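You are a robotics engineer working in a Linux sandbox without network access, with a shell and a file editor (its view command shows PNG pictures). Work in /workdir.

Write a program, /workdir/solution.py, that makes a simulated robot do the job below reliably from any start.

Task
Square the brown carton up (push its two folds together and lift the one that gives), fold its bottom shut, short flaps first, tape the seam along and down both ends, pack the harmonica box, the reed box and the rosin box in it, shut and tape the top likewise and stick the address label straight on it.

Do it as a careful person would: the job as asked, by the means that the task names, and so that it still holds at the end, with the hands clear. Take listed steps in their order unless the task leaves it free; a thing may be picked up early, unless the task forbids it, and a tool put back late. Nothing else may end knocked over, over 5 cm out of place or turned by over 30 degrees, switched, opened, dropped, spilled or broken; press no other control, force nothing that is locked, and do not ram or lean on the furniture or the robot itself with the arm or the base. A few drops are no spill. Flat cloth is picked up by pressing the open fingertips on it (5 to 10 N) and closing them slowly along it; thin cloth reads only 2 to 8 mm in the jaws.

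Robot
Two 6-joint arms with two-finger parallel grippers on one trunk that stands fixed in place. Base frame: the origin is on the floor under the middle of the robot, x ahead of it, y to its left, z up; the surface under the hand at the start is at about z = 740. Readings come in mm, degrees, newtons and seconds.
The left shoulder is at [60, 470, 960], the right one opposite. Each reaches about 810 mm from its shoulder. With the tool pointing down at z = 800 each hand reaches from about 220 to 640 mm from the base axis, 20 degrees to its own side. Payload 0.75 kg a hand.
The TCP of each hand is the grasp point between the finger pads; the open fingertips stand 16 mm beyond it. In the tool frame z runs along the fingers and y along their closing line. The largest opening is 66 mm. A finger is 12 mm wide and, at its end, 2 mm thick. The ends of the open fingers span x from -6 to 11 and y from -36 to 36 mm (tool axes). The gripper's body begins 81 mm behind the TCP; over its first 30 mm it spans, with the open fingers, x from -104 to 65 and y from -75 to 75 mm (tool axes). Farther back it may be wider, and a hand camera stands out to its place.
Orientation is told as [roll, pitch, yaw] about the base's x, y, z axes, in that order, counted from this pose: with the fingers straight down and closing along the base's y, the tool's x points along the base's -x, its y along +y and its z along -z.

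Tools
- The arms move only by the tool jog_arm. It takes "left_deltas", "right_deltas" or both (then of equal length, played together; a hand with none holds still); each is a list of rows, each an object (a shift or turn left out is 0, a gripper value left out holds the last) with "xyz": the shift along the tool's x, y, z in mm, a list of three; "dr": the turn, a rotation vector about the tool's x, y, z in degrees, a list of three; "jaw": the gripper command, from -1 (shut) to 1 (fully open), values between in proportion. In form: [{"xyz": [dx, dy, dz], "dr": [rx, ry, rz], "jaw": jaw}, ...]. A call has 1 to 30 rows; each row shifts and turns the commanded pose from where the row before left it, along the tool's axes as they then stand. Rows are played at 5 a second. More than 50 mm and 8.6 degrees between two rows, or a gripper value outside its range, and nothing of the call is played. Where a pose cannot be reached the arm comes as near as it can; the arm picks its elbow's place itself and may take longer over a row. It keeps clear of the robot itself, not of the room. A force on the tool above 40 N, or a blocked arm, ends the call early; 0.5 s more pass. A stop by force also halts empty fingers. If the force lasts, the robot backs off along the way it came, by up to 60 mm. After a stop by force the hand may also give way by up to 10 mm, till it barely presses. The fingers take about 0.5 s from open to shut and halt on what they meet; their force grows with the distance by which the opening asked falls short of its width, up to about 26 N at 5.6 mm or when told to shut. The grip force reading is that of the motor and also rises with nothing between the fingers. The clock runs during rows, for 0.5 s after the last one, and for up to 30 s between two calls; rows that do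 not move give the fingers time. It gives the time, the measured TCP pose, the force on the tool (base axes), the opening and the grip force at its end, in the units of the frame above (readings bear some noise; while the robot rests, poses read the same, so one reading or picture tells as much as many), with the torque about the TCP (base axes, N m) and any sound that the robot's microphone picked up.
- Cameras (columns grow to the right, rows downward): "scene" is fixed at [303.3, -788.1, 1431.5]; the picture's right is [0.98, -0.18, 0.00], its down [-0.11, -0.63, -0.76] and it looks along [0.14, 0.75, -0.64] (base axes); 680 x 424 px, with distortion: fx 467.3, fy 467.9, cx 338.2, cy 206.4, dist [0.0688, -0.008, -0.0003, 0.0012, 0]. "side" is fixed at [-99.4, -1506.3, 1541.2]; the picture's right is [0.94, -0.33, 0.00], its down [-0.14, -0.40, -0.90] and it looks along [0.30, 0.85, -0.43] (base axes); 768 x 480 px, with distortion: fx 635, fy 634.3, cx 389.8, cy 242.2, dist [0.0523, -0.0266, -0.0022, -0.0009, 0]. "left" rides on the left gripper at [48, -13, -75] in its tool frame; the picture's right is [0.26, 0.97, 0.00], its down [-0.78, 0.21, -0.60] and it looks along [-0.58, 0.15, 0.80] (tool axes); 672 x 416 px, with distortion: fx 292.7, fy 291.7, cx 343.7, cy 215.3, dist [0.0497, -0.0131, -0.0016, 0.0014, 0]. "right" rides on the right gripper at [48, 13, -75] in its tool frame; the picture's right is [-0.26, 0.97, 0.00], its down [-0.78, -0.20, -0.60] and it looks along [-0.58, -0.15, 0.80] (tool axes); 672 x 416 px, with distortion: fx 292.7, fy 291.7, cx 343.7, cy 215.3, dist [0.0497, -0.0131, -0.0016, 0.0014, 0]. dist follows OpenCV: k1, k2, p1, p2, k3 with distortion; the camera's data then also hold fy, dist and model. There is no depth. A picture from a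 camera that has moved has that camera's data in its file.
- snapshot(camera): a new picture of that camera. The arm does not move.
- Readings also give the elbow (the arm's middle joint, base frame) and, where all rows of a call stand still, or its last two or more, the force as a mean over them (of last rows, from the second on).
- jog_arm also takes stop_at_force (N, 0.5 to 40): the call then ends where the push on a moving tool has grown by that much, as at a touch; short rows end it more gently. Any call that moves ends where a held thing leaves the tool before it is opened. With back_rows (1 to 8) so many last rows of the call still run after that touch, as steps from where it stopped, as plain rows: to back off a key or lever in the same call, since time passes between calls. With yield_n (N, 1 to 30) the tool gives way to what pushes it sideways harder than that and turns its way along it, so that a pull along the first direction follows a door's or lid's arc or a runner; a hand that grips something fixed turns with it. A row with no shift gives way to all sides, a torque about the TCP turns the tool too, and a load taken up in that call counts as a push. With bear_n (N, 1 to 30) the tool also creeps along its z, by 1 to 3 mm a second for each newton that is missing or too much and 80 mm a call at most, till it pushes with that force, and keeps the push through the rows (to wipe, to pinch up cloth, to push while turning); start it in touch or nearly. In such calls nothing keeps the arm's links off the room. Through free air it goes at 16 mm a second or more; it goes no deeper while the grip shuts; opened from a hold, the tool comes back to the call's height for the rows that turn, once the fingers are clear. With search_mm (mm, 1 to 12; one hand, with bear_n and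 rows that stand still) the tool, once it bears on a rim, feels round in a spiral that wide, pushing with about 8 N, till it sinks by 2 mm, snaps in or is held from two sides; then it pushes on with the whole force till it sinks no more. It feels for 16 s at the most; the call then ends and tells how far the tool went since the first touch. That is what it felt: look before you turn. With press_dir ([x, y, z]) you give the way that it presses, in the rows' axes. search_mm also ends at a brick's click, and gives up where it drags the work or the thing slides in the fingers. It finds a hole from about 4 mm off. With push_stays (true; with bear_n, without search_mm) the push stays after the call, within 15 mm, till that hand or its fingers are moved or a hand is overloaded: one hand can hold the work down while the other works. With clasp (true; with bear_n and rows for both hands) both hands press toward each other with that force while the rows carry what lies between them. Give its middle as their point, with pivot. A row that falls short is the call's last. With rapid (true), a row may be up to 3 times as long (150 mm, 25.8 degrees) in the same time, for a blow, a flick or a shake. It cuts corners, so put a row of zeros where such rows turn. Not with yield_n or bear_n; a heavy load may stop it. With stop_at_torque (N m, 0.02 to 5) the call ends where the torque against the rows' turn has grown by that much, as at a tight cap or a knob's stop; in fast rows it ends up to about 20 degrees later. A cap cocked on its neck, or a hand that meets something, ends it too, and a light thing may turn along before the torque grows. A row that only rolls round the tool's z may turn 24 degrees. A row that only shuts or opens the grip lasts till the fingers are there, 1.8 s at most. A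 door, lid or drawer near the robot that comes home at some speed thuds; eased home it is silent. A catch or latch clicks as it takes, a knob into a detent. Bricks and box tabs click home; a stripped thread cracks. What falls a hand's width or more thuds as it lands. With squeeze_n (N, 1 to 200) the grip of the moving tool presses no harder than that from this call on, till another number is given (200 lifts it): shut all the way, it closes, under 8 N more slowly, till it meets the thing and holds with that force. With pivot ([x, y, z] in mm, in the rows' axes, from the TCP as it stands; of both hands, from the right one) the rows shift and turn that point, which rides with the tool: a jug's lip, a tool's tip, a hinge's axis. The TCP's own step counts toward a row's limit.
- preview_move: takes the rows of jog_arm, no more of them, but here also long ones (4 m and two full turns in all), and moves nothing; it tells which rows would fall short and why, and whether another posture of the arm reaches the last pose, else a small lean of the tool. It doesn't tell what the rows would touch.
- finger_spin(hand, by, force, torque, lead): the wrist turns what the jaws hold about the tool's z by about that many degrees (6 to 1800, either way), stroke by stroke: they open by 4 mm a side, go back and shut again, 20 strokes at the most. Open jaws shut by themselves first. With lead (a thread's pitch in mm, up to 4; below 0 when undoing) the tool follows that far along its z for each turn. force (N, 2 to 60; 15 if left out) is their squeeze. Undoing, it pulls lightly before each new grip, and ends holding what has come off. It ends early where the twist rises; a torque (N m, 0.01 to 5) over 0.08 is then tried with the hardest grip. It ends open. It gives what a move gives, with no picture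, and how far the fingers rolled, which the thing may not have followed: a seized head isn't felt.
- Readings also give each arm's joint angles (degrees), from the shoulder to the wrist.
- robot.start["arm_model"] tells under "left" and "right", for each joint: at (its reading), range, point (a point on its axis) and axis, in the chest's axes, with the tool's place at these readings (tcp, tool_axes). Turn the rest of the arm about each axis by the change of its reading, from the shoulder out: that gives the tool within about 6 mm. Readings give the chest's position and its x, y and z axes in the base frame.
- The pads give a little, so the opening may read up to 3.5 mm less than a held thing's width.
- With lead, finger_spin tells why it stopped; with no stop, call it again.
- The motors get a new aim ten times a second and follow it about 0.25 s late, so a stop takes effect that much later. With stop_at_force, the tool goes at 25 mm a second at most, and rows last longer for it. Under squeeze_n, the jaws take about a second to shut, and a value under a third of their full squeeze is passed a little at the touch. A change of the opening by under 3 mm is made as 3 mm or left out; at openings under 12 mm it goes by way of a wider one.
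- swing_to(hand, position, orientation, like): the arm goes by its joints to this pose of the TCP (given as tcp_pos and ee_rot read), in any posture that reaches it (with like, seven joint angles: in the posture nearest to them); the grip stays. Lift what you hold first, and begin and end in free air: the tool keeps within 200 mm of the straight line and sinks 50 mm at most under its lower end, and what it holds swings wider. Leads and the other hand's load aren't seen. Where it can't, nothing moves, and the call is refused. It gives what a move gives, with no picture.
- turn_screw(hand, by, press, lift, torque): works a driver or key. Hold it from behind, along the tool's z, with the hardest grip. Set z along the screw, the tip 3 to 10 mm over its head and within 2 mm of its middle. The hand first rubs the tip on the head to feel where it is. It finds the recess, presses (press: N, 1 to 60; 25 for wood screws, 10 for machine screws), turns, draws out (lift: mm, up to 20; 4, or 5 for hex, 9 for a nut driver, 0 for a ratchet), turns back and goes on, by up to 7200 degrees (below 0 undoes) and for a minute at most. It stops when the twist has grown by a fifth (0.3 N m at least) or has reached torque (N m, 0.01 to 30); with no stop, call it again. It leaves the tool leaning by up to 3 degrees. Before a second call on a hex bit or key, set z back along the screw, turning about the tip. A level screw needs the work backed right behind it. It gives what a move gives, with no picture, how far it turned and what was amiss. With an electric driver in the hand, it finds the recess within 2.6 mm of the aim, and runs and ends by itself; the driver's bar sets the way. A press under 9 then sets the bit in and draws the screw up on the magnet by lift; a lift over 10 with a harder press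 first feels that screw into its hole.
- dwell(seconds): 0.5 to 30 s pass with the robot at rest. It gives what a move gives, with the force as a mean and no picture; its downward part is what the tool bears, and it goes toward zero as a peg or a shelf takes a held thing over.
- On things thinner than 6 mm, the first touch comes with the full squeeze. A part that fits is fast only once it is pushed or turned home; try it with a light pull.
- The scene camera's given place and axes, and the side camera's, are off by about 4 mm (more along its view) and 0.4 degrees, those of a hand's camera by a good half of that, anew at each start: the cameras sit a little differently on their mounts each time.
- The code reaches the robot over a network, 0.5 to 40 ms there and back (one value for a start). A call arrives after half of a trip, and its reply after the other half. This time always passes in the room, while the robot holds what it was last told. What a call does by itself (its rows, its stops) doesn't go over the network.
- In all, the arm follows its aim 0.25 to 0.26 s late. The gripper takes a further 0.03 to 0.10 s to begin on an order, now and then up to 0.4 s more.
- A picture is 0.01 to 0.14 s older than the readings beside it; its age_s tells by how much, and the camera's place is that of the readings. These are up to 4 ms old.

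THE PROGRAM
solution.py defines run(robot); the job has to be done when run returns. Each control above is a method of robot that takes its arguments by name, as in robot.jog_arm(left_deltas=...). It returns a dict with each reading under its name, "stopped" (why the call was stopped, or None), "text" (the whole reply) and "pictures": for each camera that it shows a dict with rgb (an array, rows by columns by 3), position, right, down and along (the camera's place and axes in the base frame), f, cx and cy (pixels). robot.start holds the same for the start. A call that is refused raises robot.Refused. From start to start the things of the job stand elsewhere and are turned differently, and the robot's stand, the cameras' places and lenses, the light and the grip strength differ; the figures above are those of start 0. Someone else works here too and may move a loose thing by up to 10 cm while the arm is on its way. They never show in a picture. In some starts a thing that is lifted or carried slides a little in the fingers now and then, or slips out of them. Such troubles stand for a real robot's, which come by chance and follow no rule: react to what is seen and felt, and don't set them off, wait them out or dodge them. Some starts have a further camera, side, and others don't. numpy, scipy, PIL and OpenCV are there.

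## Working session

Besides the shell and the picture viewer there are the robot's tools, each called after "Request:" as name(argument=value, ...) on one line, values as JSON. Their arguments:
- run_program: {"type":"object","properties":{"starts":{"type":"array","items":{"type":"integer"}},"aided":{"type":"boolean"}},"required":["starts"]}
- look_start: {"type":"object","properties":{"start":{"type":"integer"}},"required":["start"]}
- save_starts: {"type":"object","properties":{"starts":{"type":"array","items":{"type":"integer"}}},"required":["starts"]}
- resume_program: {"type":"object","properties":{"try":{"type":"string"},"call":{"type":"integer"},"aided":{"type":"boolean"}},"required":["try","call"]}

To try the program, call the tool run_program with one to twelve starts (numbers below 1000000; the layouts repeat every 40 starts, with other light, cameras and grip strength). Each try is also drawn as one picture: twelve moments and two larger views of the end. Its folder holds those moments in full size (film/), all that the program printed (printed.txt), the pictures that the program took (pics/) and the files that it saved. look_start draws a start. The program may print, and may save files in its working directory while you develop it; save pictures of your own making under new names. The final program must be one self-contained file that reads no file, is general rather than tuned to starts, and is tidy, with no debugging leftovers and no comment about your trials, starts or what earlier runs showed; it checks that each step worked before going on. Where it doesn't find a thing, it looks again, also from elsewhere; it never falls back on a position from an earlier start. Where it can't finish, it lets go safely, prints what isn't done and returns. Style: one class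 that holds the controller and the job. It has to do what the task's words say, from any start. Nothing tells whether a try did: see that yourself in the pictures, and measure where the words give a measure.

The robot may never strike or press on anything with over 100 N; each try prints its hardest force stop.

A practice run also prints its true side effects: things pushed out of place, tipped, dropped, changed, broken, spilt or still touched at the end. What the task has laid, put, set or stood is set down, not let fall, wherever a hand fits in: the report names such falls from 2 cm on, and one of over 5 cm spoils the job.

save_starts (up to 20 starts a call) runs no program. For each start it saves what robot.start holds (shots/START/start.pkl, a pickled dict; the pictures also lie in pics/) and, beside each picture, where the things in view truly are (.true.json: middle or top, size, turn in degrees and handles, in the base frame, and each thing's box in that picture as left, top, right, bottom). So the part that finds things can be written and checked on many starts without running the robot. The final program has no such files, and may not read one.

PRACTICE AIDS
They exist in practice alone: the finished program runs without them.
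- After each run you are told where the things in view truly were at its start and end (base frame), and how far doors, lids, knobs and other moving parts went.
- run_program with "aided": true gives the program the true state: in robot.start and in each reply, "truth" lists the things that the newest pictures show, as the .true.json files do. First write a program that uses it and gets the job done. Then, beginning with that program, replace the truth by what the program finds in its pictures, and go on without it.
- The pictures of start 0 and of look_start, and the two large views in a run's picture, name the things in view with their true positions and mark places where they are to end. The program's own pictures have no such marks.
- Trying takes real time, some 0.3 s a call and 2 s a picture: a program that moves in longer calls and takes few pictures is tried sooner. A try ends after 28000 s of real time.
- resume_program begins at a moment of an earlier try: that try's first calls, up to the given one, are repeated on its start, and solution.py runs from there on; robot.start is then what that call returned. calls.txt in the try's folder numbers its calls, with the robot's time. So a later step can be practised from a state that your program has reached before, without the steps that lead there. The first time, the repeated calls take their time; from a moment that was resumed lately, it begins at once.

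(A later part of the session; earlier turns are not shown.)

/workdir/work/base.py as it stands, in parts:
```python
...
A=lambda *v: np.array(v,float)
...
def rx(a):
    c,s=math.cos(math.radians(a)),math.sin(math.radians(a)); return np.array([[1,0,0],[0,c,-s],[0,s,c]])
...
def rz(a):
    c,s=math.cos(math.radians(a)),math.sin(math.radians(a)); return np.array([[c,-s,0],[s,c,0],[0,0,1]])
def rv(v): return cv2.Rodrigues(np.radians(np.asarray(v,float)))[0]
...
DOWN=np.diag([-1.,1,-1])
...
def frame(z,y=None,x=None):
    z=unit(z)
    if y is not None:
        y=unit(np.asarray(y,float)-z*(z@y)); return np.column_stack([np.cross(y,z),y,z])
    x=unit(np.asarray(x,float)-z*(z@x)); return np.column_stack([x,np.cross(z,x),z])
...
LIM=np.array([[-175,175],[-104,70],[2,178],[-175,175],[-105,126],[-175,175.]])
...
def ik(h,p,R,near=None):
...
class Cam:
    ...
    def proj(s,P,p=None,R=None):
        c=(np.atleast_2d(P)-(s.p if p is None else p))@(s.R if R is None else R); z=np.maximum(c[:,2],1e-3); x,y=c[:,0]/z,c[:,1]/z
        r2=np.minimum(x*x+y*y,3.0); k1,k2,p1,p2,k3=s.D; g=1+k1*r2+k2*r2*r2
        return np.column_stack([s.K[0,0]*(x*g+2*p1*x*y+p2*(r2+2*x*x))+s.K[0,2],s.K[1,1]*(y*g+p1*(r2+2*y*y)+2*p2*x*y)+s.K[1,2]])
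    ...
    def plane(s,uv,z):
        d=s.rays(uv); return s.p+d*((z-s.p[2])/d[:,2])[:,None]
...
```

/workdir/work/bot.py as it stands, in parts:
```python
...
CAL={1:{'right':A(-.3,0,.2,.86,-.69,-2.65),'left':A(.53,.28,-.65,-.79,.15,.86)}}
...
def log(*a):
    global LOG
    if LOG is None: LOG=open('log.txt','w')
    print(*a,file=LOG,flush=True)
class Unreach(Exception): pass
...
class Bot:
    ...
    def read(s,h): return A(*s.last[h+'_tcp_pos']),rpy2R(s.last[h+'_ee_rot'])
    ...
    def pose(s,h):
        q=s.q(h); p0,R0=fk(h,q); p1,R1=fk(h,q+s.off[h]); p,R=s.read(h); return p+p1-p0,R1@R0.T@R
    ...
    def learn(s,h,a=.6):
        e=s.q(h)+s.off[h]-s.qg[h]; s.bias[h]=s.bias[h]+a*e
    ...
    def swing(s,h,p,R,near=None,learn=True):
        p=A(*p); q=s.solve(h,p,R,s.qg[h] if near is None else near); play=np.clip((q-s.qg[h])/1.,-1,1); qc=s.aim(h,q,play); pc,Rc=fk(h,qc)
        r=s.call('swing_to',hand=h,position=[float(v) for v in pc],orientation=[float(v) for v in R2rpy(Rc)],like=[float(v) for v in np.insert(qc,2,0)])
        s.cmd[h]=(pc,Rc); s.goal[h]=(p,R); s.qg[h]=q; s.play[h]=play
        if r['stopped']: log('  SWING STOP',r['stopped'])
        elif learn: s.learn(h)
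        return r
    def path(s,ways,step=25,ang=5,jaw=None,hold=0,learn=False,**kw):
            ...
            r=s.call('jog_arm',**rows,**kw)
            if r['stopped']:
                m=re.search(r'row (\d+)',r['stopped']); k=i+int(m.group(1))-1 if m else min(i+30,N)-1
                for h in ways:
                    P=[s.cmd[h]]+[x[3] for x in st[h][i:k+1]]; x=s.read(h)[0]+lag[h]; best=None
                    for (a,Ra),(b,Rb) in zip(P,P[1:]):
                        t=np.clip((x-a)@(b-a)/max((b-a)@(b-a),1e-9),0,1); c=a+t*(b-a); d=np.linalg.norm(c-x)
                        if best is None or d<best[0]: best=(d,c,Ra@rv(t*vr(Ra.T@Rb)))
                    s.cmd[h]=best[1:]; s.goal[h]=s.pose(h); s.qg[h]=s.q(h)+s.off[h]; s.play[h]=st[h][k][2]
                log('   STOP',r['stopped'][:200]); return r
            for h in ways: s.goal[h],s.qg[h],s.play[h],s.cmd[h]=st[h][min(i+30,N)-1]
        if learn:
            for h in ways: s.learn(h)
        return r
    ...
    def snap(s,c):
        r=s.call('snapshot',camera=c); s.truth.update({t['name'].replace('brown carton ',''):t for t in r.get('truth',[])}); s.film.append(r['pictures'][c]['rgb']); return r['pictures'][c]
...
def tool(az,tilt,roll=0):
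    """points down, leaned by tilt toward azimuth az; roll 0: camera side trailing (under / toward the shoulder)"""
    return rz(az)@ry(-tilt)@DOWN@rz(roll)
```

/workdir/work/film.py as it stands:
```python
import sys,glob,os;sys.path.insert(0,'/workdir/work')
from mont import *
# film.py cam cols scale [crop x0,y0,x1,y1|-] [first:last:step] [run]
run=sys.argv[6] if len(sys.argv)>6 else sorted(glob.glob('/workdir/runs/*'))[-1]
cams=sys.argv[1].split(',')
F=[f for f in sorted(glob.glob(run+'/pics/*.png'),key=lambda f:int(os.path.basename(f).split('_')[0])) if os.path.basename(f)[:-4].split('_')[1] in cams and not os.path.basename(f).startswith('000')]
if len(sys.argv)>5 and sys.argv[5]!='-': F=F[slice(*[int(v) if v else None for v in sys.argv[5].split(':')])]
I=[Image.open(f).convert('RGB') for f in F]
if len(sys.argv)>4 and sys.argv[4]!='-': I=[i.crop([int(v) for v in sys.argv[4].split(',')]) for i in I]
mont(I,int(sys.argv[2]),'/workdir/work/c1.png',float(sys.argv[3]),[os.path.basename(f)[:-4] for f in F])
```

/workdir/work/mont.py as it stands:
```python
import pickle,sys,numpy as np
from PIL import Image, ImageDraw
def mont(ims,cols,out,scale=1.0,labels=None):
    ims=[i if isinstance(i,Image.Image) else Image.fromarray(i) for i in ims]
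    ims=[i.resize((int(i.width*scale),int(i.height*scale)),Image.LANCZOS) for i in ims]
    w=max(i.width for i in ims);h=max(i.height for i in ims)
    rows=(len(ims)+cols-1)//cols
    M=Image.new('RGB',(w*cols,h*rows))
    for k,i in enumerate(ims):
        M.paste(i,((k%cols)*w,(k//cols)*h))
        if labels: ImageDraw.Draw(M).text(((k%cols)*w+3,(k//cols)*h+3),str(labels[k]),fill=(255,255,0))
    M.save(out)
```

```bash
cd /workdir; work/lg; python3 work/film.py side 4 0.8 160,40,680,400
```

```text
 #4 t=8 L p[390.6 -18.7 777.8] e[ 0.6  0.1 -0.3] F[-4.4, 5.2, 3.4] g65.9 R p[ 388.5 -482.5  779.2] e[-1.5  2.8  2. ] F[-2.0, 1.1, 6.3] g65.7
755 #5 t=9 L p[392.1 -21.2 771.4] e[ 2.1 -2.4  3.3] F[-1.7, 1.6, 3.2] g65.9 R p[ 393.1 -482.3  773.7] e[3.1 3.  6.5] F[-7.9, 3.3, 17.1] g65.3
748 #6 t=10 L p[391.3 -21.  764. ] e[ 1.3 -2.2  2.9] F[-2.3, 2.6, 3.8] g65.9 R p[ 398.2 -483.1  770.2] e[ 8.2  2.2 10. ] F[-7.2, 4.2, 20.9] g65.3
744 #7 t=11 L p[391.6 -21.2 762.4] e[ 1.6 -2.4  5.3] F[-5.8, 6.7, 7.3] g65.9 R p[ 399.1 -482.9  769.3] e[ 9.1  2.4 13.1] F[-10.2, 3.2, 26.5] g65.1
740 #8 t=12 L p[392.8 -22.4 762.1] e[ 2.8 -3.6  9. ] F[-7.0, 8.1, 10.6] g65.9 R p[ 399.6 -482.9  769.2] e[ 9.6  2.4 17. ] F[-12.5, 3.9, 33.9] g64.7
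   STOP stopped in row 1 (right hand): the force on the tool passed its limit at 40 N (the readings are from after the stop); the commanded pose is now the measured one
736 #9 t=13 L p[393.8 -24.  762.4] e[0. 0. 0.] F[0.4, -0.4, 2.0] g65.9 R p[ 403.  -483.8  768.7] e[0. 0. 0.] F[0.7, -2.0, 3.7] g65.7
732 #10 t=14 L p[395.3 -25.  762.5] e[ 5.3 -6.2 17.4] F[-4.0, 4.5, 6.7] g65.9 R p[ 402.5 -481.7  766.8] e[12.5  3.6 22.6] F[-0.5, 2.5, 11.3] g65.9
 #11 t=16 L p[393.3 -36.6 773.6] e[ 3.3 -1.7 10. ] F[-0.6, -0.4, -2.0] g65.9 R p[ 402.6 -481.8  766.7] e[12.6  3.5 22.5] F[-1.5, 2.3, 13.4] g65.9
in #14 t=18 L p[393.4 -37.  774.1] e[ 3.4 -2.1 10.5] F[0.9, 0.3, -1.5] g65.9 R p[ 398.5 -459.3  786. ] e[ 8.5  1.  18.1] F[4.5, -2.6, -4.3] g65.9
     carton [390.0, -165.0, 742.0] -90.0 0 bbf=0 btf=0 bw=178 fbf=0 ftf=0 lbf=0 ltf=0 lw=2
SAVED s1 call 14
a10 #17 t=20 L p[393.3 -37.1 774.6] e[ 3.3 -2.2 11. ] F[0.5, 0.0, -1.4] g65.9 R p[ 396.9 -444.4  812.4] e[ 6.9  0.6 18.1] F[4.6, -2.1, -4.4] g65.9
     carton [390.0, -165.0, 742.0] -90.0 0 bbf=0 btf=0 bw=178 fbf=0 ftf=0 lbf=0 ltf=0 lw=2
a30 #20 t=22 L p[393.2 -37.8 775. ] e[ 3.2 -2.9 11.4] F[-1.3, 0.2, -1.5] g65.9 R p[ 393.9 -409.6  853.2] e[ 3.9  0.  19.3] F[4.2, -0.3, -4.3] g65.9
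     carton [390.0, -165.0, 742.0] -90.0 0 bbf=0 btf=0 bw=178 fbf=0 ftf=0 lbf=0 ltf=0 lw=2
a60 #23 t=25 L p[393.4 -38.1 775.5] e[ 3.4 -3.2 11.9] F[-1.2, 1.3, -1.5] g65.9 R p[ 390.5 -361.3  901.9] e[ 0.5  0.  19.8] F[2.4, -0.4, -3.3] g65.9
     carton [390.0, -165.0, 742.0] -90.0 0 bbf=0 btf=0 bw=178 fbf=0 ftf=0 lbf=0 ltf=0 lw=2
a90 #26 t=28 L p[393.4 -38.4 776. ] e[ 3.4 -3.5 12.4] F[-0.7, 0.8, -1.8] g65.9 R p[ 389.9 -295.6  921.2] e[-0.1 -0.3 21.4] F[-1.8, -1.0, -2.3] g65.9
     carton [390.0, -165.0, 742.0] -90.0 0 bbf=0 btf=0 bw=178 fbf=0 ftf=0 lbf=0 ltf=0 lw=2
SAVED s2 call 26
back30 #29 t=30 L p[393.4 -38.6 776.3] e[ 3.4 -3.7 12.7] F[-0.1, 0.2, -1.2] g65.9 R p[ 389.6 -325.5  921.2] e[-0.4 -0.2 21.3] F[5.2, 2.2, -1.3] g65.9
     carton [390.0, -165.0, 742.0] -90.0 0 bbf=0 btf=0 bw=178 fbf=0 ftf=0 lbf=0 ltf=0 lw=2
back90 #32 t=33 L p[393.6 -38.6 776.8] e[ 3.6 -3.7 13.2] F[-0.3, 1.1, 0.0] g65.9 R p[ 391.7 -384.1  920.2] e[ 1.7  1.1 20.3] F[-6.0, 2.2, 0.1] g65.9
     carton [390.0, -165.0, 742.0] -90.0 0 bbf=0 btf=0 bw=178 fbf=0 ftf=0 lbf=0 ltf=0 lw=2
dwell #35 t=38 L p[393.7 -39.2 777.5] e[ 3.7 -4.3 13.9] F[0.4, 1.2, -1.3] g65.9 R p[ 392.5 -384.8  920.3] e[ 2.5  0.4 20.4] F[-3.0, 1.2, 1.0] g65.9
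     carton [390.0, -165.0, 742.0] -90.0 0 bbf=0 btf=0 bw=178 fbf=0 ftf=0 lbf=0 ltf=0 lw=2
```

View /workdir/work/c1.png

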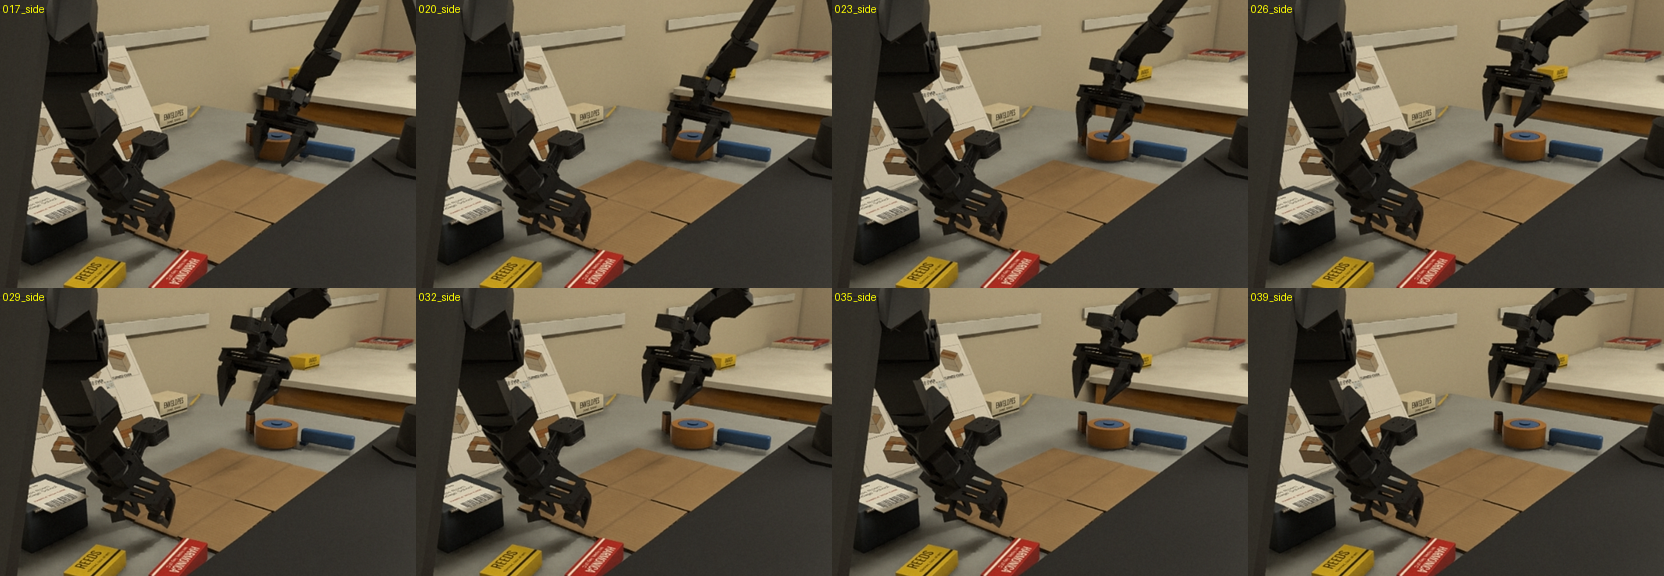

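```bash
cd /workdir; python3 - <<'E'
s=open('work/bot.py').read()
s=s.replace("                    s.cmd[h]=best[1:];","                    s.cmd[h]=s.read(h) if 'now the measured' in r['stopped'] else best[1:];")
s+='''
CAMP={'left':A(47.5,-12.5,-74.8),'right':A(47.5,12.5,-74.8)}
CAMR={'left':np.array([[0.2554,-0.7761,-0.5766],[0.9668,0.205,0.1523],[0,-0.5963,0.8027]]),'right':np.array([[-0.2558,-0.7758,-0.5768],[0.9667,-0.2053,-0.1525],[0,-0.5966,0.8025]])}
MOUNT={1:{'left':(A(-1.2,1.9,-.4),A(0,-.38,0)),'right':(A(3.8,1.8,-3.6),A(0,.35,0))}}
def truecam(b,h,st=1):
    c=Cam(b.snap(h)); p,R=b.pose(h); dp,dr=MOUNT[st][h]; c.p=p+R@(CAMP[h]+dp); c.R=R@rv(dr)@CAMR[h]; return c
def view(b,h,eye,tgt,up=15,rolls=range(0,360,15),pref=None):
    best=None
    for r in rolls:
        Rc=frame(A(*tgt)-A(*eye),x=A(1,.01,.02))@rz(r)@rx(-up); R=Rc@CAMR[h].T; u,_,v=np.linalg.svd(R); R=u@v; p=A(*eye)-R@CAMP[h]
        for q in ik(h,p,R):
            m=min((q-LIM[:,0]).min(),(LIM[:,1]-q).min()); c=abs(q[3])*.5+abs(q[5])*.2+(0 if pref is None else -200*Rc[:,1]@A(*pref))
            if m>8 and p[2]>790 and (best is None or c<best[0]): best=(c,p,R,q)
    if best is None: raise Unreach(f'view {eye}')
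    b.swing(h,best[1],best[2],best[3]); return truecam(b,h)
'''
open('work/bot.py','w').write(s)
E
cat > solution.py <<'E'
import sys; sys.path.insert(0,'/workdir/work')
from bot import *
def run(robot):
    b=Bot(robot,CAL[1]); out={}
    b.swing('right',(380,-130,930),DOWN)
    for jaw in (1,-1):
        b.jaw('right',jaw,4)
        for yaw in (0,90,180):
            b.swing('right',(380,-130,930),rz(yaw)@DOWN)
            if yaw==0 and jaw==1: view(b,'left',(380,130,1020),(380,-130,1020),pref=(0,0,-1))
            out['g',jaw,yaw]=(truecam(b,'left'),b.pose('right'))
    b.jaw('right',1,4)
    b.swing('right',(380,-400,1000),DOWN)
    for i,(eye,t) in enumerate([((420,-590,1050),(420,-590,770)),((520,-570,930),(520,-570,770)),((330,-620,930),(330,-620,770)),((500,-400,900),(500,-570,770)),((430,-760,900),(450,-590,770)),((600,-470,900),(540,-570,770))]):
        try: out['gun',i]=view(b,'right',eye,t)
        except Exception as e: log(e)
    b.swing('right',(380,-400,1000),DOWN)
    for i,(eye,t) in enumerate([((520,70,1000),(520,70,815)),((330,70,900),(500,70,800)),((480,250,900),(500,70,800))]):
        try: out['lab',i]=view(b,'left',eye,t)
        except Exception as e: log(e)
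    try: out['leaf']=view(b,'right',(480,-230,1020),(720,-230,870),pref=(0,0,-1))
    except Exception as e: log(e)
    pickle.dump(out,open('geo.pkl','wb'))
E
cat > work/rect.py <<'E'
from bot import *
from mont import mont
def rect(c,o,u,v,xr,yr,s=2,grid=20):
    X,Y=np.meshgrid(np.arange(xr[0],xr[1],1/s),np.arange(yr[1],yr[0],-1/s)); P=A(*o)+X.reshape(-1,1)*A(*u)+Y.reshape(-1,1)*A(*v)
    uv=c.proj(P).reshape(*X.shape,2).astype(np.float32); im=cv2.remap(c.rgb,uv[...,0],uv[...,1],cv2.INTER_CUBIC)
    im=(255*(im/255.)**.6).astype(np.uint8)
    for x in range(-(-xr[0]//grid)*grid,xr[1],grid):
        for y in range(-(-yr[0]//grid)*grid,yr[1],grid): cv2.circle(im,(int((x-xr[0])*s),int((yr[1]-y)*s)),2 if x==0 or y==0 else 1,(0,255,255),-1)
        if x%(2*grid)==0: cv2.putText(im,str(x),(int((x-xr[0])*s)-10,12),0,.4,(255,0,0))
    for y in range(-(-yr[0]//grid)*grid,yr[1],grid):
        if y%(2*grid)==0: cv2.putText(im,str(y),(0,int((yr[1]-y)*s)+4),0,.4,(255,0,0))
    return im
E
```

```text
(no output)
```

Request:
run_program(starts=[1], aided=true)

```text
start 1: the program crashed; ended at 3 s after 4 calls; force stops 0; side effects: none; picture: runs/008_start1/film.png
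truly, at the start (base frame, mm): brown carton middle [390.0, -165.0, 742.0], turned -90.0 degrees; harmonica box middle [274.0, 33.0, 755.0], turned 102.0 degrees; brown carton inside top [345.0, -165.0, 828.0], turned -90.0 degrees; reed box middle [369.0, 109.0, 753.0], turned -75.0 degrees; rosin box middle [513.0, 178.0, 754.0], turned 156.0 degrees; address label middle [520.0, 70.0, 815.0], turned -90.0 degrees; brown carton back wall middle [390.0, -335.0, 752.0], turned to 178.0 degrees (shut 90.0, open 0.0); brown carton back top flap middle [484.0, -335.0, 752.0], turned to 0.0 degrees (shut 90.0, open 0.0); brown carton front top flap middle [484.0, -165.0, 742.0], turned to 0.0 degrees (shut 90.0, open 0.0); brown carton left wall middle [390.0, -130.0, 749.0], turned to 2.0 degrees (shut 90.0, open 0.0); brown carton left top flap middle [480.0, -130.0, 749.0], turned to 0.0 degrees (shut 90.0, open 0.0); brown carton back bottom flap middle [296.0, -335.0, 752.0], turned to 0.0 degrees (shut 90.0, open 0.0); brown carton front bottom flap middle [296.0, -165.0, 742.0], turned to 0.0 degrees (shut 90.0, open 0.0); brown carton left bottom flap middle [300.0, -130.0, 749.0], turned to 0.0 degrees (shut 90.0, open 0.0); label feeder middle [546.0, 70.0, 777.0], turned -90.0 degrees; blue tape gun middle [414.0, -586.0, 769.0], turned 10.0 degrees
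truly, at the end (base frame, mm): brown carton middle [390.0, -165.0, 742.0], turned -90.0 degrees; harmonica box middle [274.0, 33.0, 755.0], turned 102.0 degrees; brown carton inside top [345.0, -165.0, 828.0], turned -90.0 degrees; reed box middle [369.0, 109.0, 753.0], turned -75.0 degrees; rosin box middle [513.0, 178.0, 754.0], turned 156.0 degrees; address label middle [520.0, 70.0, 815.0], turned -90.0 degrees; brown carton left wall middle [390.0, -130.0, 749.0], turned to 2.0 degrees (shut 90.0, open 0.0); brown carton left bottom flap middle [300.0, -130.0, 749.0], turned to 0.0 degrees (shut 90.0, open 0.0); brown carton left top flap middle [480.0, -130.0, 749.0], turned to 0.0 degrees (shut 90.0, open 0.0); brown carton front bottom flap middle [296.0, -165.0, 742.0], turned to 0.0 degrees (shut 90.0, open 0.0); brown carton front top flap middle [484.0, -165.0, 742.0], turned to 0.0 degrees (shut 90.0, open 0.0); brown carton back wall middle [390.0, -335.0, 752.0], turned to 178.0 degrees (shut 90.0, open 0.0); brown carton back bottom flap middle [296.0, -335.0, 752.0], turned to 0.0 degrees (shut 90.0, open 0.0); brown carton back top flap middle [484.0, -335.0, 752.0], turned to 0.0 degrees (shut 90.0, open 0.0); label feeder middle [546.0, 70.0, 777.0], turned -90.0 degrees; carton leaflet middle [799.0, -250.0, 873.0], turned -90.0 degrees
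truly, parts that move: brown carton back wall turns from 90 (shut) to 0 (open) degrees: 178 at the start, 178 to 178 on the way, 178 at the end; brown carton back top flap turns from 90 (shut) to 0 (open) degrees: 0 at the start, 0 to 0 on the way, 0 at the end; brown carton front top flap turns from 90 (shut) to 0 (open) degrees: 0 at the start, 0 to 0 on the way, 0 at the end; brown carton left wall turns from 90 (shut) to 0 (open) degrees: 2 at the start, 2 to 2 on the way, 2 at the end; brown carton left top flap turns from 90 (shut) to 0 (open) degrees: 0 at the start, 0 to 0 on the way, 0 at the end; brown carton back bottom flap turns from 90 (shut) to 0 (open) degrees: 0 at the start, 0 to 0 on the way, 0 at the end; brown carton front bottom flap turns from 90 (shut) to 0 (open) degrees: 0 at the start, 0 to 0 on the way, 0 at the end; brown carton left bottom flap turns from 90 (shut) to 0 (open) degrees: 0 at the start, 0 to 0 on the way, 0 at the end
Traceback (most recent call last):
  File "solution.py", line 10, in run
    if yaw==0 and jaw==1: view(b,'left',(380,130,1020),(380,-130,1020),pref=(0,0,-1))
                          ~~~~^^^^^^^^^^^^^^^^^^^^^^^^^^^^^^^^^^^^^^^^^^^^^^^^^^^^^^^
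  File "/workdir/work/bot.py", line 113, in view
    b.swing(h,best[1],best[2],best[3]); return truecam(b,h)
    ~~~~~~~^^^^^^^^^^^^^^^^^^^^^^^^^^^
  File "/workdir/work/bot.py", line 39, in swing
    r=s.call('swing_to',hand=h,position=[float(v) for v in pc],orientation=[float(v) for v in R2rpy(Rc)],like=[float(v) for v in np.insert(qc,2,0)])
  File "/workdir/work/bot.py", line 29, in call
    s.n+=1; r=getattr(s.r,name)(**k); s.last.update({k:v for k,v in r.items() if k not in('pictures','truth')}); return r
              ~~~~~~~~~~~~~~~~~^^^^^
Refused: it found no way there; nothing moved
```

```bash
cd /workdir; work/lg; cp runs/008*/geo.pkl work/; cd work; python3 -c "
from rect import *
o=pickle.load(open('geo.pkl','rb'));I=[]
for k in [('g',1,0),('g',1,90),('g',-1,180),('g',-1,90)]:
    c,(p,R)=o[k];I.append(rect(c,p,R[:,0] if k[2]!=90 else R[:,1],-R[:,2],(-140,140),(-30,230),2.5))
mont(I,2,'c1.png')
"
```

```text
cat: /workdir/runs/008_start1/log.txt: No such file or directory
cp: cannot stat 'runs/008*/geo.pkl': No such file or directory
Traceback (most recent call last):
  File "<string>", line 3, in <module>
    o=pickle.load(open('geo.pkl','rb'));I=[]
                  ~~~~^^^^^^^^^^^^^^^^
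FileNotFoundError: [Errno 2] No such file or directory: 'geo.pkl'
```

View /workdir/work/c1.png

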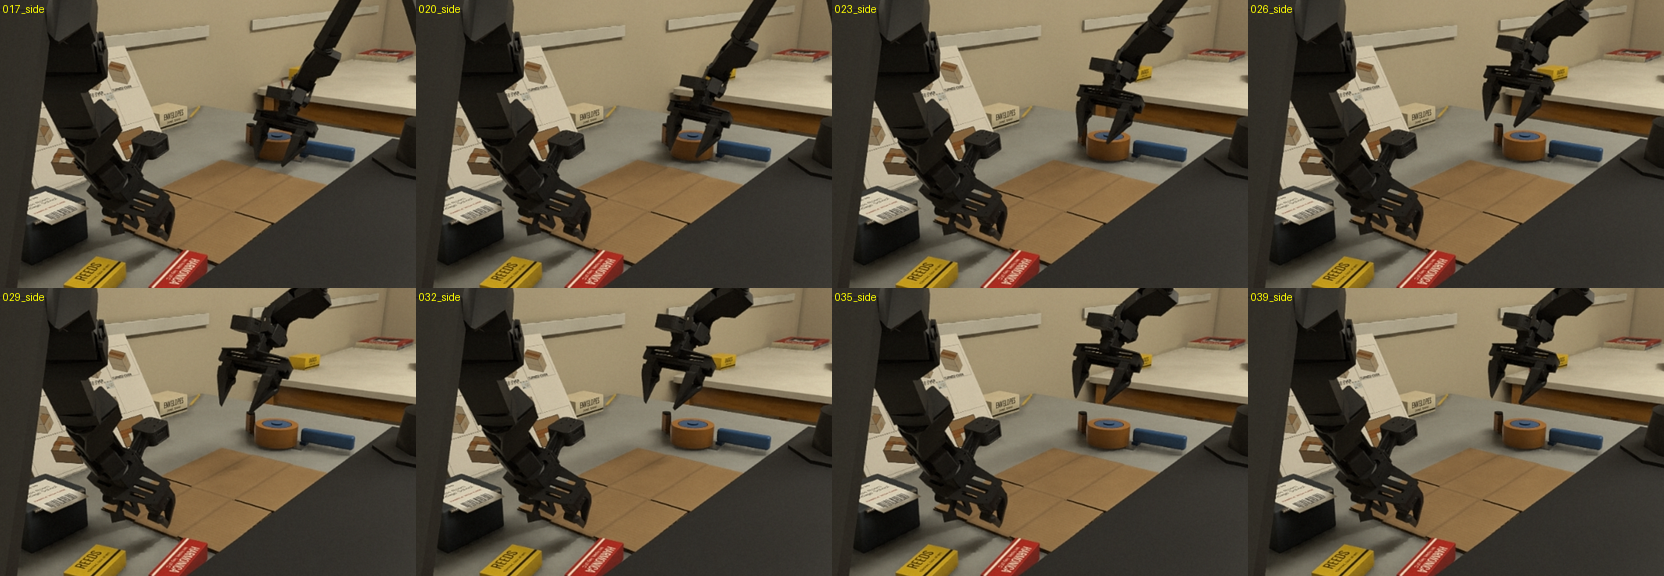

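```bash
cd /workdir; python3 - <<'E'
s=open('work/bot.py').read()
i=s.index("def view(")
s=s[:i]+'''def view(b,h,eye,tgt,up=15,rolls=range(0,360,15),pref=None):
    C=[]
    for r in rolls:
        Rc=frame(A(*tgt)-A(*eye),x=A(1,.01,.02))@rz(r)@rx(-up); R=Rc@CAMR[h].T; u,_,v=np.linalg.svd(R); R=u@v; p=A(*eye)-R@CAMP[h]
        for q in ik(h,p,R):
            m=min((q-LIM[:,0]).min(),(LIM[:,1]-q).min()); c=abs(q[3])*.5+abs(q[5])*.2+(0 if pref is None else -200*Rc[:,1]@A(*pref))
            if m>8 and p[2]>790: C.append((c,p,R,q))
    for c,p,R,q in sorted(C,key=lambda c:c[0])[:8]:
        try: b.swing(h,p,R,q); return truecam(b,h)
        except b.r.Refused as e: log('refused',q)
    raise Unreach(f'view {eye}')
'''
open('work/bot.py','w').write(s)
s=open('solution.py').read()
s=s.replace("view(b,'left',(380,130,1020),(380,-130,1020),pref=(0,0,-1))","view(b,'left',(380,150,1000),(380,-130,1000),up=10)")
open('solution.py','w').write(s)
E
```

```text
(no output)
```

Request:
run_program(starts=[1], aided=true)

```text
start 1: the program ran to its end; ended at 49 s after 40 calls; force stops 0; side effects: none; picture: runs/009_start1/film.png
truly, at the start (base frame, mm): brown carton middle [390.0, -165.0, 742.0], turned -90.0 degrees; harmonica box middle [274.0, 33.0, 755.0], turned 102.0 degrees; brown carton inside top [345.0, -165.0, 828.0], turned -90.0 degrees; reed box middle [369.0, 109.0, 753.0], turned -75.0 degrees; rosin box middle [513.0, 178.0, 754.0], turned 156.0 degrees; address label middle [520.0, 70.0, 815.0], turned -90.0 degrees; brown carton back wall middle [390.0, -335.0, 752.0], turned to 178.0 degrees (shut 90.0, open 0.0); brown carton back top flap middle [484.0, -335.0, 752.0], turned to 0.0 degrees (shut 90.0, open 0.0);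 brown carton front top flap middle [484.0, -165.0, 742.0], turned to 0.0 degrees (shut 90.0, open 0.0); brown carton left wall middle [390.0, -130.0, 749.0], turned to 2.0 degrees (shut 90.0, open 0.0); brown carton left top flap middle [480.0, -130.0, 749.0], turned to 0.0 degrees (shut 90.0, open 0.0); brown carton back bottom flap middle [296.0, -335.0, 752.0], turned to 0.0 degrees (shut 90.0, open 0.0); brown carton front bottom flap middle [296.0, -165.0, 742.0], turned to 0.0 degrees (shut 90.0, open 0.0); brown carton left bottom flap middle [300.0, -130.0, 749.0], turned to 0.0 degrees (shut 90.0, open 0.0); label feeder middle [546.0, 70.0, 777.0], turned -90.0 degrees; blue tape gun middle [414.0, -586.0, 769.0], turned 10.0 degrees
truly, at the end (base frame, mm): brown carton middle [390.0, -165.0, 742.0], turned -90.0 degrees; harmonica box middle [274.0, 33.0, 755.0], turned 102.0 degrees; brown carton inside top [345.0, -165.0, 828.0], turned -90.0 degrees; reed box middle [369.0, 109.0, 753.0], turned -75.0 degrees; rosin box middle [513.0, 178.0, 754.0], turned 156.0 degrees; address label middle [520.0, 70.0, 815.0], turned -90.0 degrees; label feeder middle [546.0, 70.0, 777.0], turned -90.0 degrees; brown carton front top flap middle [484.0, -165.0, 742.0], turned to 0.0 degrees (shut 90.0, open 0.0); brown carton back top flap middle [484.0, -335.0, 752.0], turned to 0.0 degrees (shut 90.0, open 0.0); brown carton left top flap middle [480.0, -130.0, 749.0], turned to 0.0 degrees (shut 90.0, open 0.0); brown carton back wall middle [390.0, -335.0, 752.0], turned to 178.0 degrees (shut 90.0, open 0.0); brown carton left wall middle [390.0, -130.0, 749.0], turned to 2.0 degrees (shut 90.0, open 0.0); carton leaflet middle [799.0, -250.0, 873.0], turned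 -90.0 degrees; disc case middle [814.0, 252.0, 776.0], turned -90.0 degrees; disc case middle [813.0, 254.0, 766.0], turned -91.0 degrees; disc case middle [811.0, 249.0, 756.0], turned -93.0 degrees
truly, parts that move: brown carton back wall turns from 90 (shut) to 0 (open) degrees: 178 at the start, 178 to 178 on the way, 178 at the end; brown carton back top flap turns from 90 (shut) to 0 (open) degrees: 0 at the start, 0 to 0 on the way, 0 at the end; brown carton front top flap turns from 90 (shut) to 0 (open) degrees: 0 at the start, 0 to 0 on the way, 0 at the end; brown carton left wall turns from 90 (shut) to 0 (open) degrees: 2 at the start, 2 to 2 on the way, 2 at the end; brown carton left top flap turns from 90 (shut) to 0 (open) degrees: 0 at the start, 0 to 0 on the way, 0 at the end; brown carton back bottom flap turns from 90 (shut) to 0 (open) degrees: 0 at the start, 0 to 0 on the way, 0 at the end; brown carton front bottom flap turns from 90 (shut) to 0 (open) degrees: 0 at the start, 0 to 0 on the way, 0 at the end; brown carton left bottom flap turns from 90 (shut) to 0 (open) degrees: 0 at the start, 0 to 0 on the way, 0 at the end
```

```bash
cd /workdir; work/lg; cp runs/009*/geo.pkl work/; cd work; rm c1.png; python3 -c "
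from rect import *
o=pickle.load(open('geo.pkl','rb'));I=[]
for k in [('g',1,0),('g',1,90),('g',-1,180),('g',-1,90)]:
    c,(p,R)=o[k];I.append(rect(c,p,R[:,0] if k[2]!=90 else R[:,1],-R[:,2],(-140,140),(-30,230),2.5))
mont(I,2,'c1.png')
"
```

```text
cat: /workdir/runs/009_start1/log.txt: No such file or directory
```

View /workdir/work/c1.png

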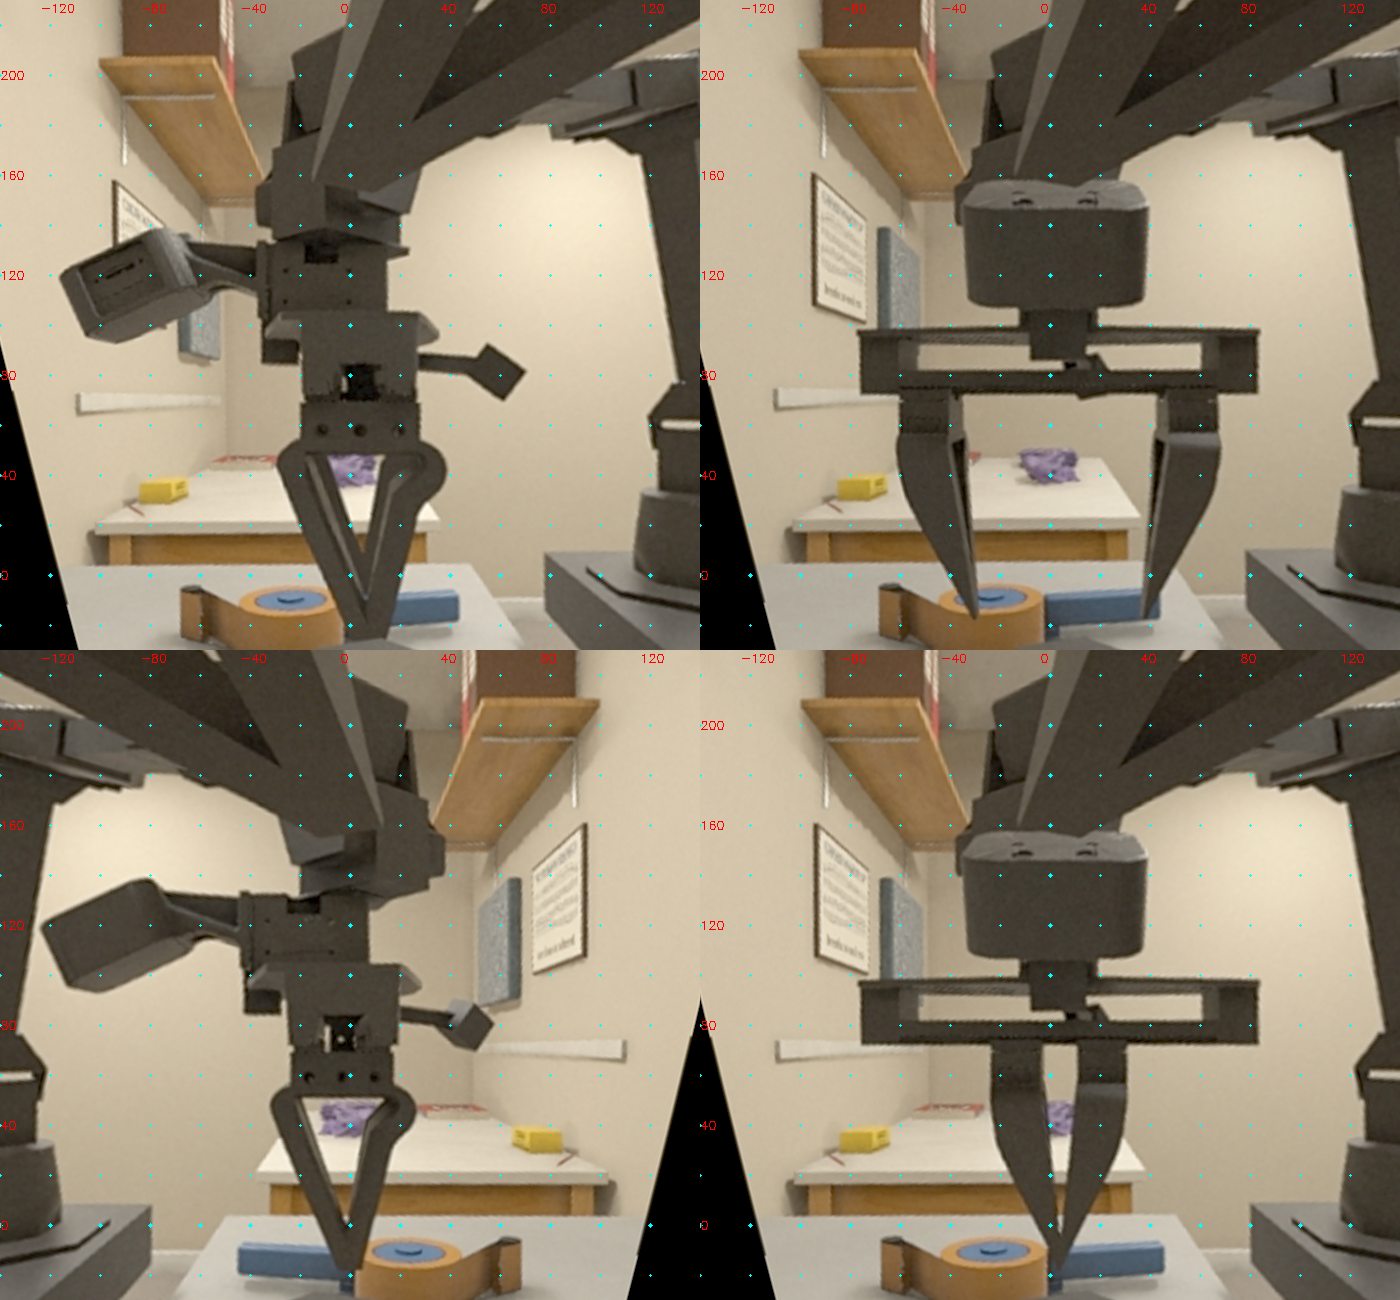

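```bash
cd /workdir
cd work; python3 -c "
from rect import *
o=pickle.load(open('geo.pkl','rb'));I=[]
R=rz(10)
I.append(rect(o['gun',0],(414,-586,797),R[:,0],R[:,1],(-170,170),(-90,90),2.3))
I.append(rect(o['gun',1],(414,-586,797),R[:,0],R[:,1],(0,170),(-20,70),4.6,10))
I.append(rect(o['gun',2],(414,-586,784),R[:,0],R[:,1],(-170,0),(-70,20),4.6,10))
I+=[o['gun',i].rgb for i in (3,4,5)]
mont(I,2,'c1.png')
"
```

```text
(no output)
```

View /workdir/work/c1.png

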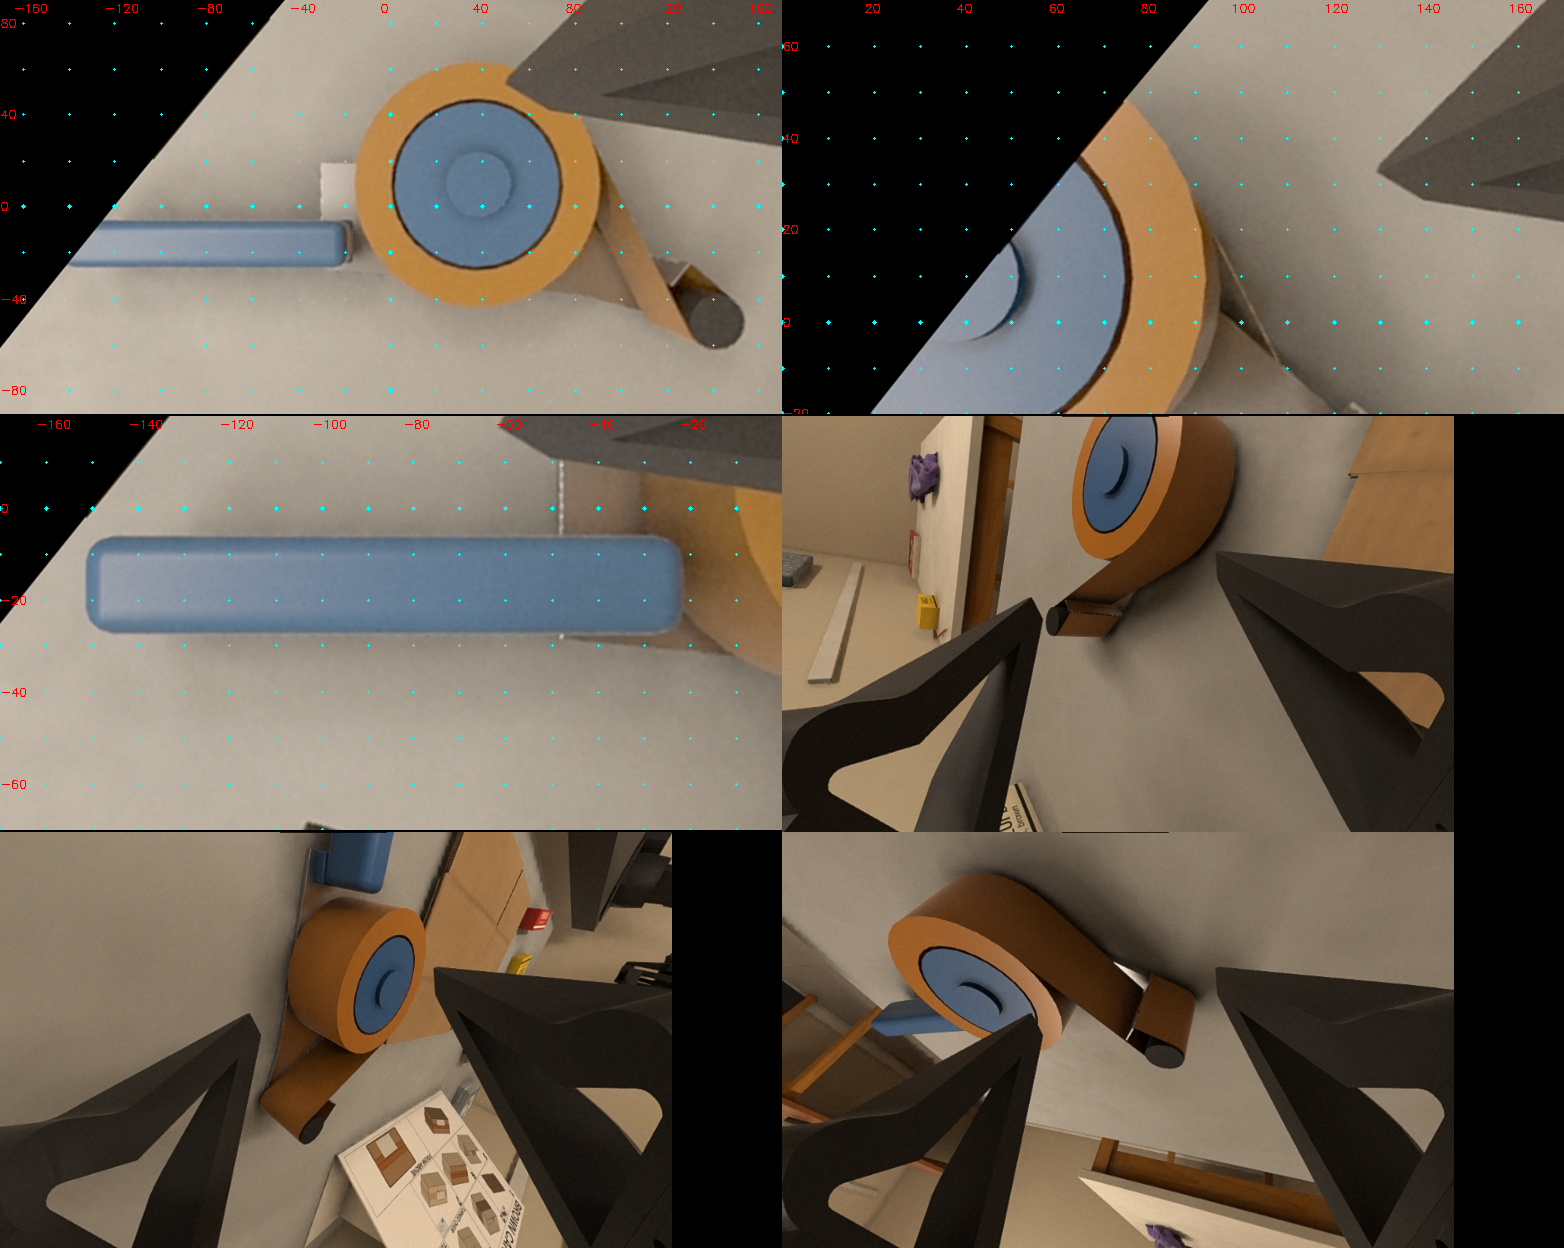

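```bash
cd /workdir
cd work; python3 -c "
from rect import *
o=pickle.load(open('geo.pkl','rb'));I=[]
I.append(rect(o['lab',0],(520,70,815),(1,0,0),(0,1,0),(-100,120),(-70,70),3))
I+=[o['lab',i].rgb for i in (1,2)]+[o['leaf'].rgb]
mont(I,2,'c1.png',1.1)
"
```

```text
(no output)
```

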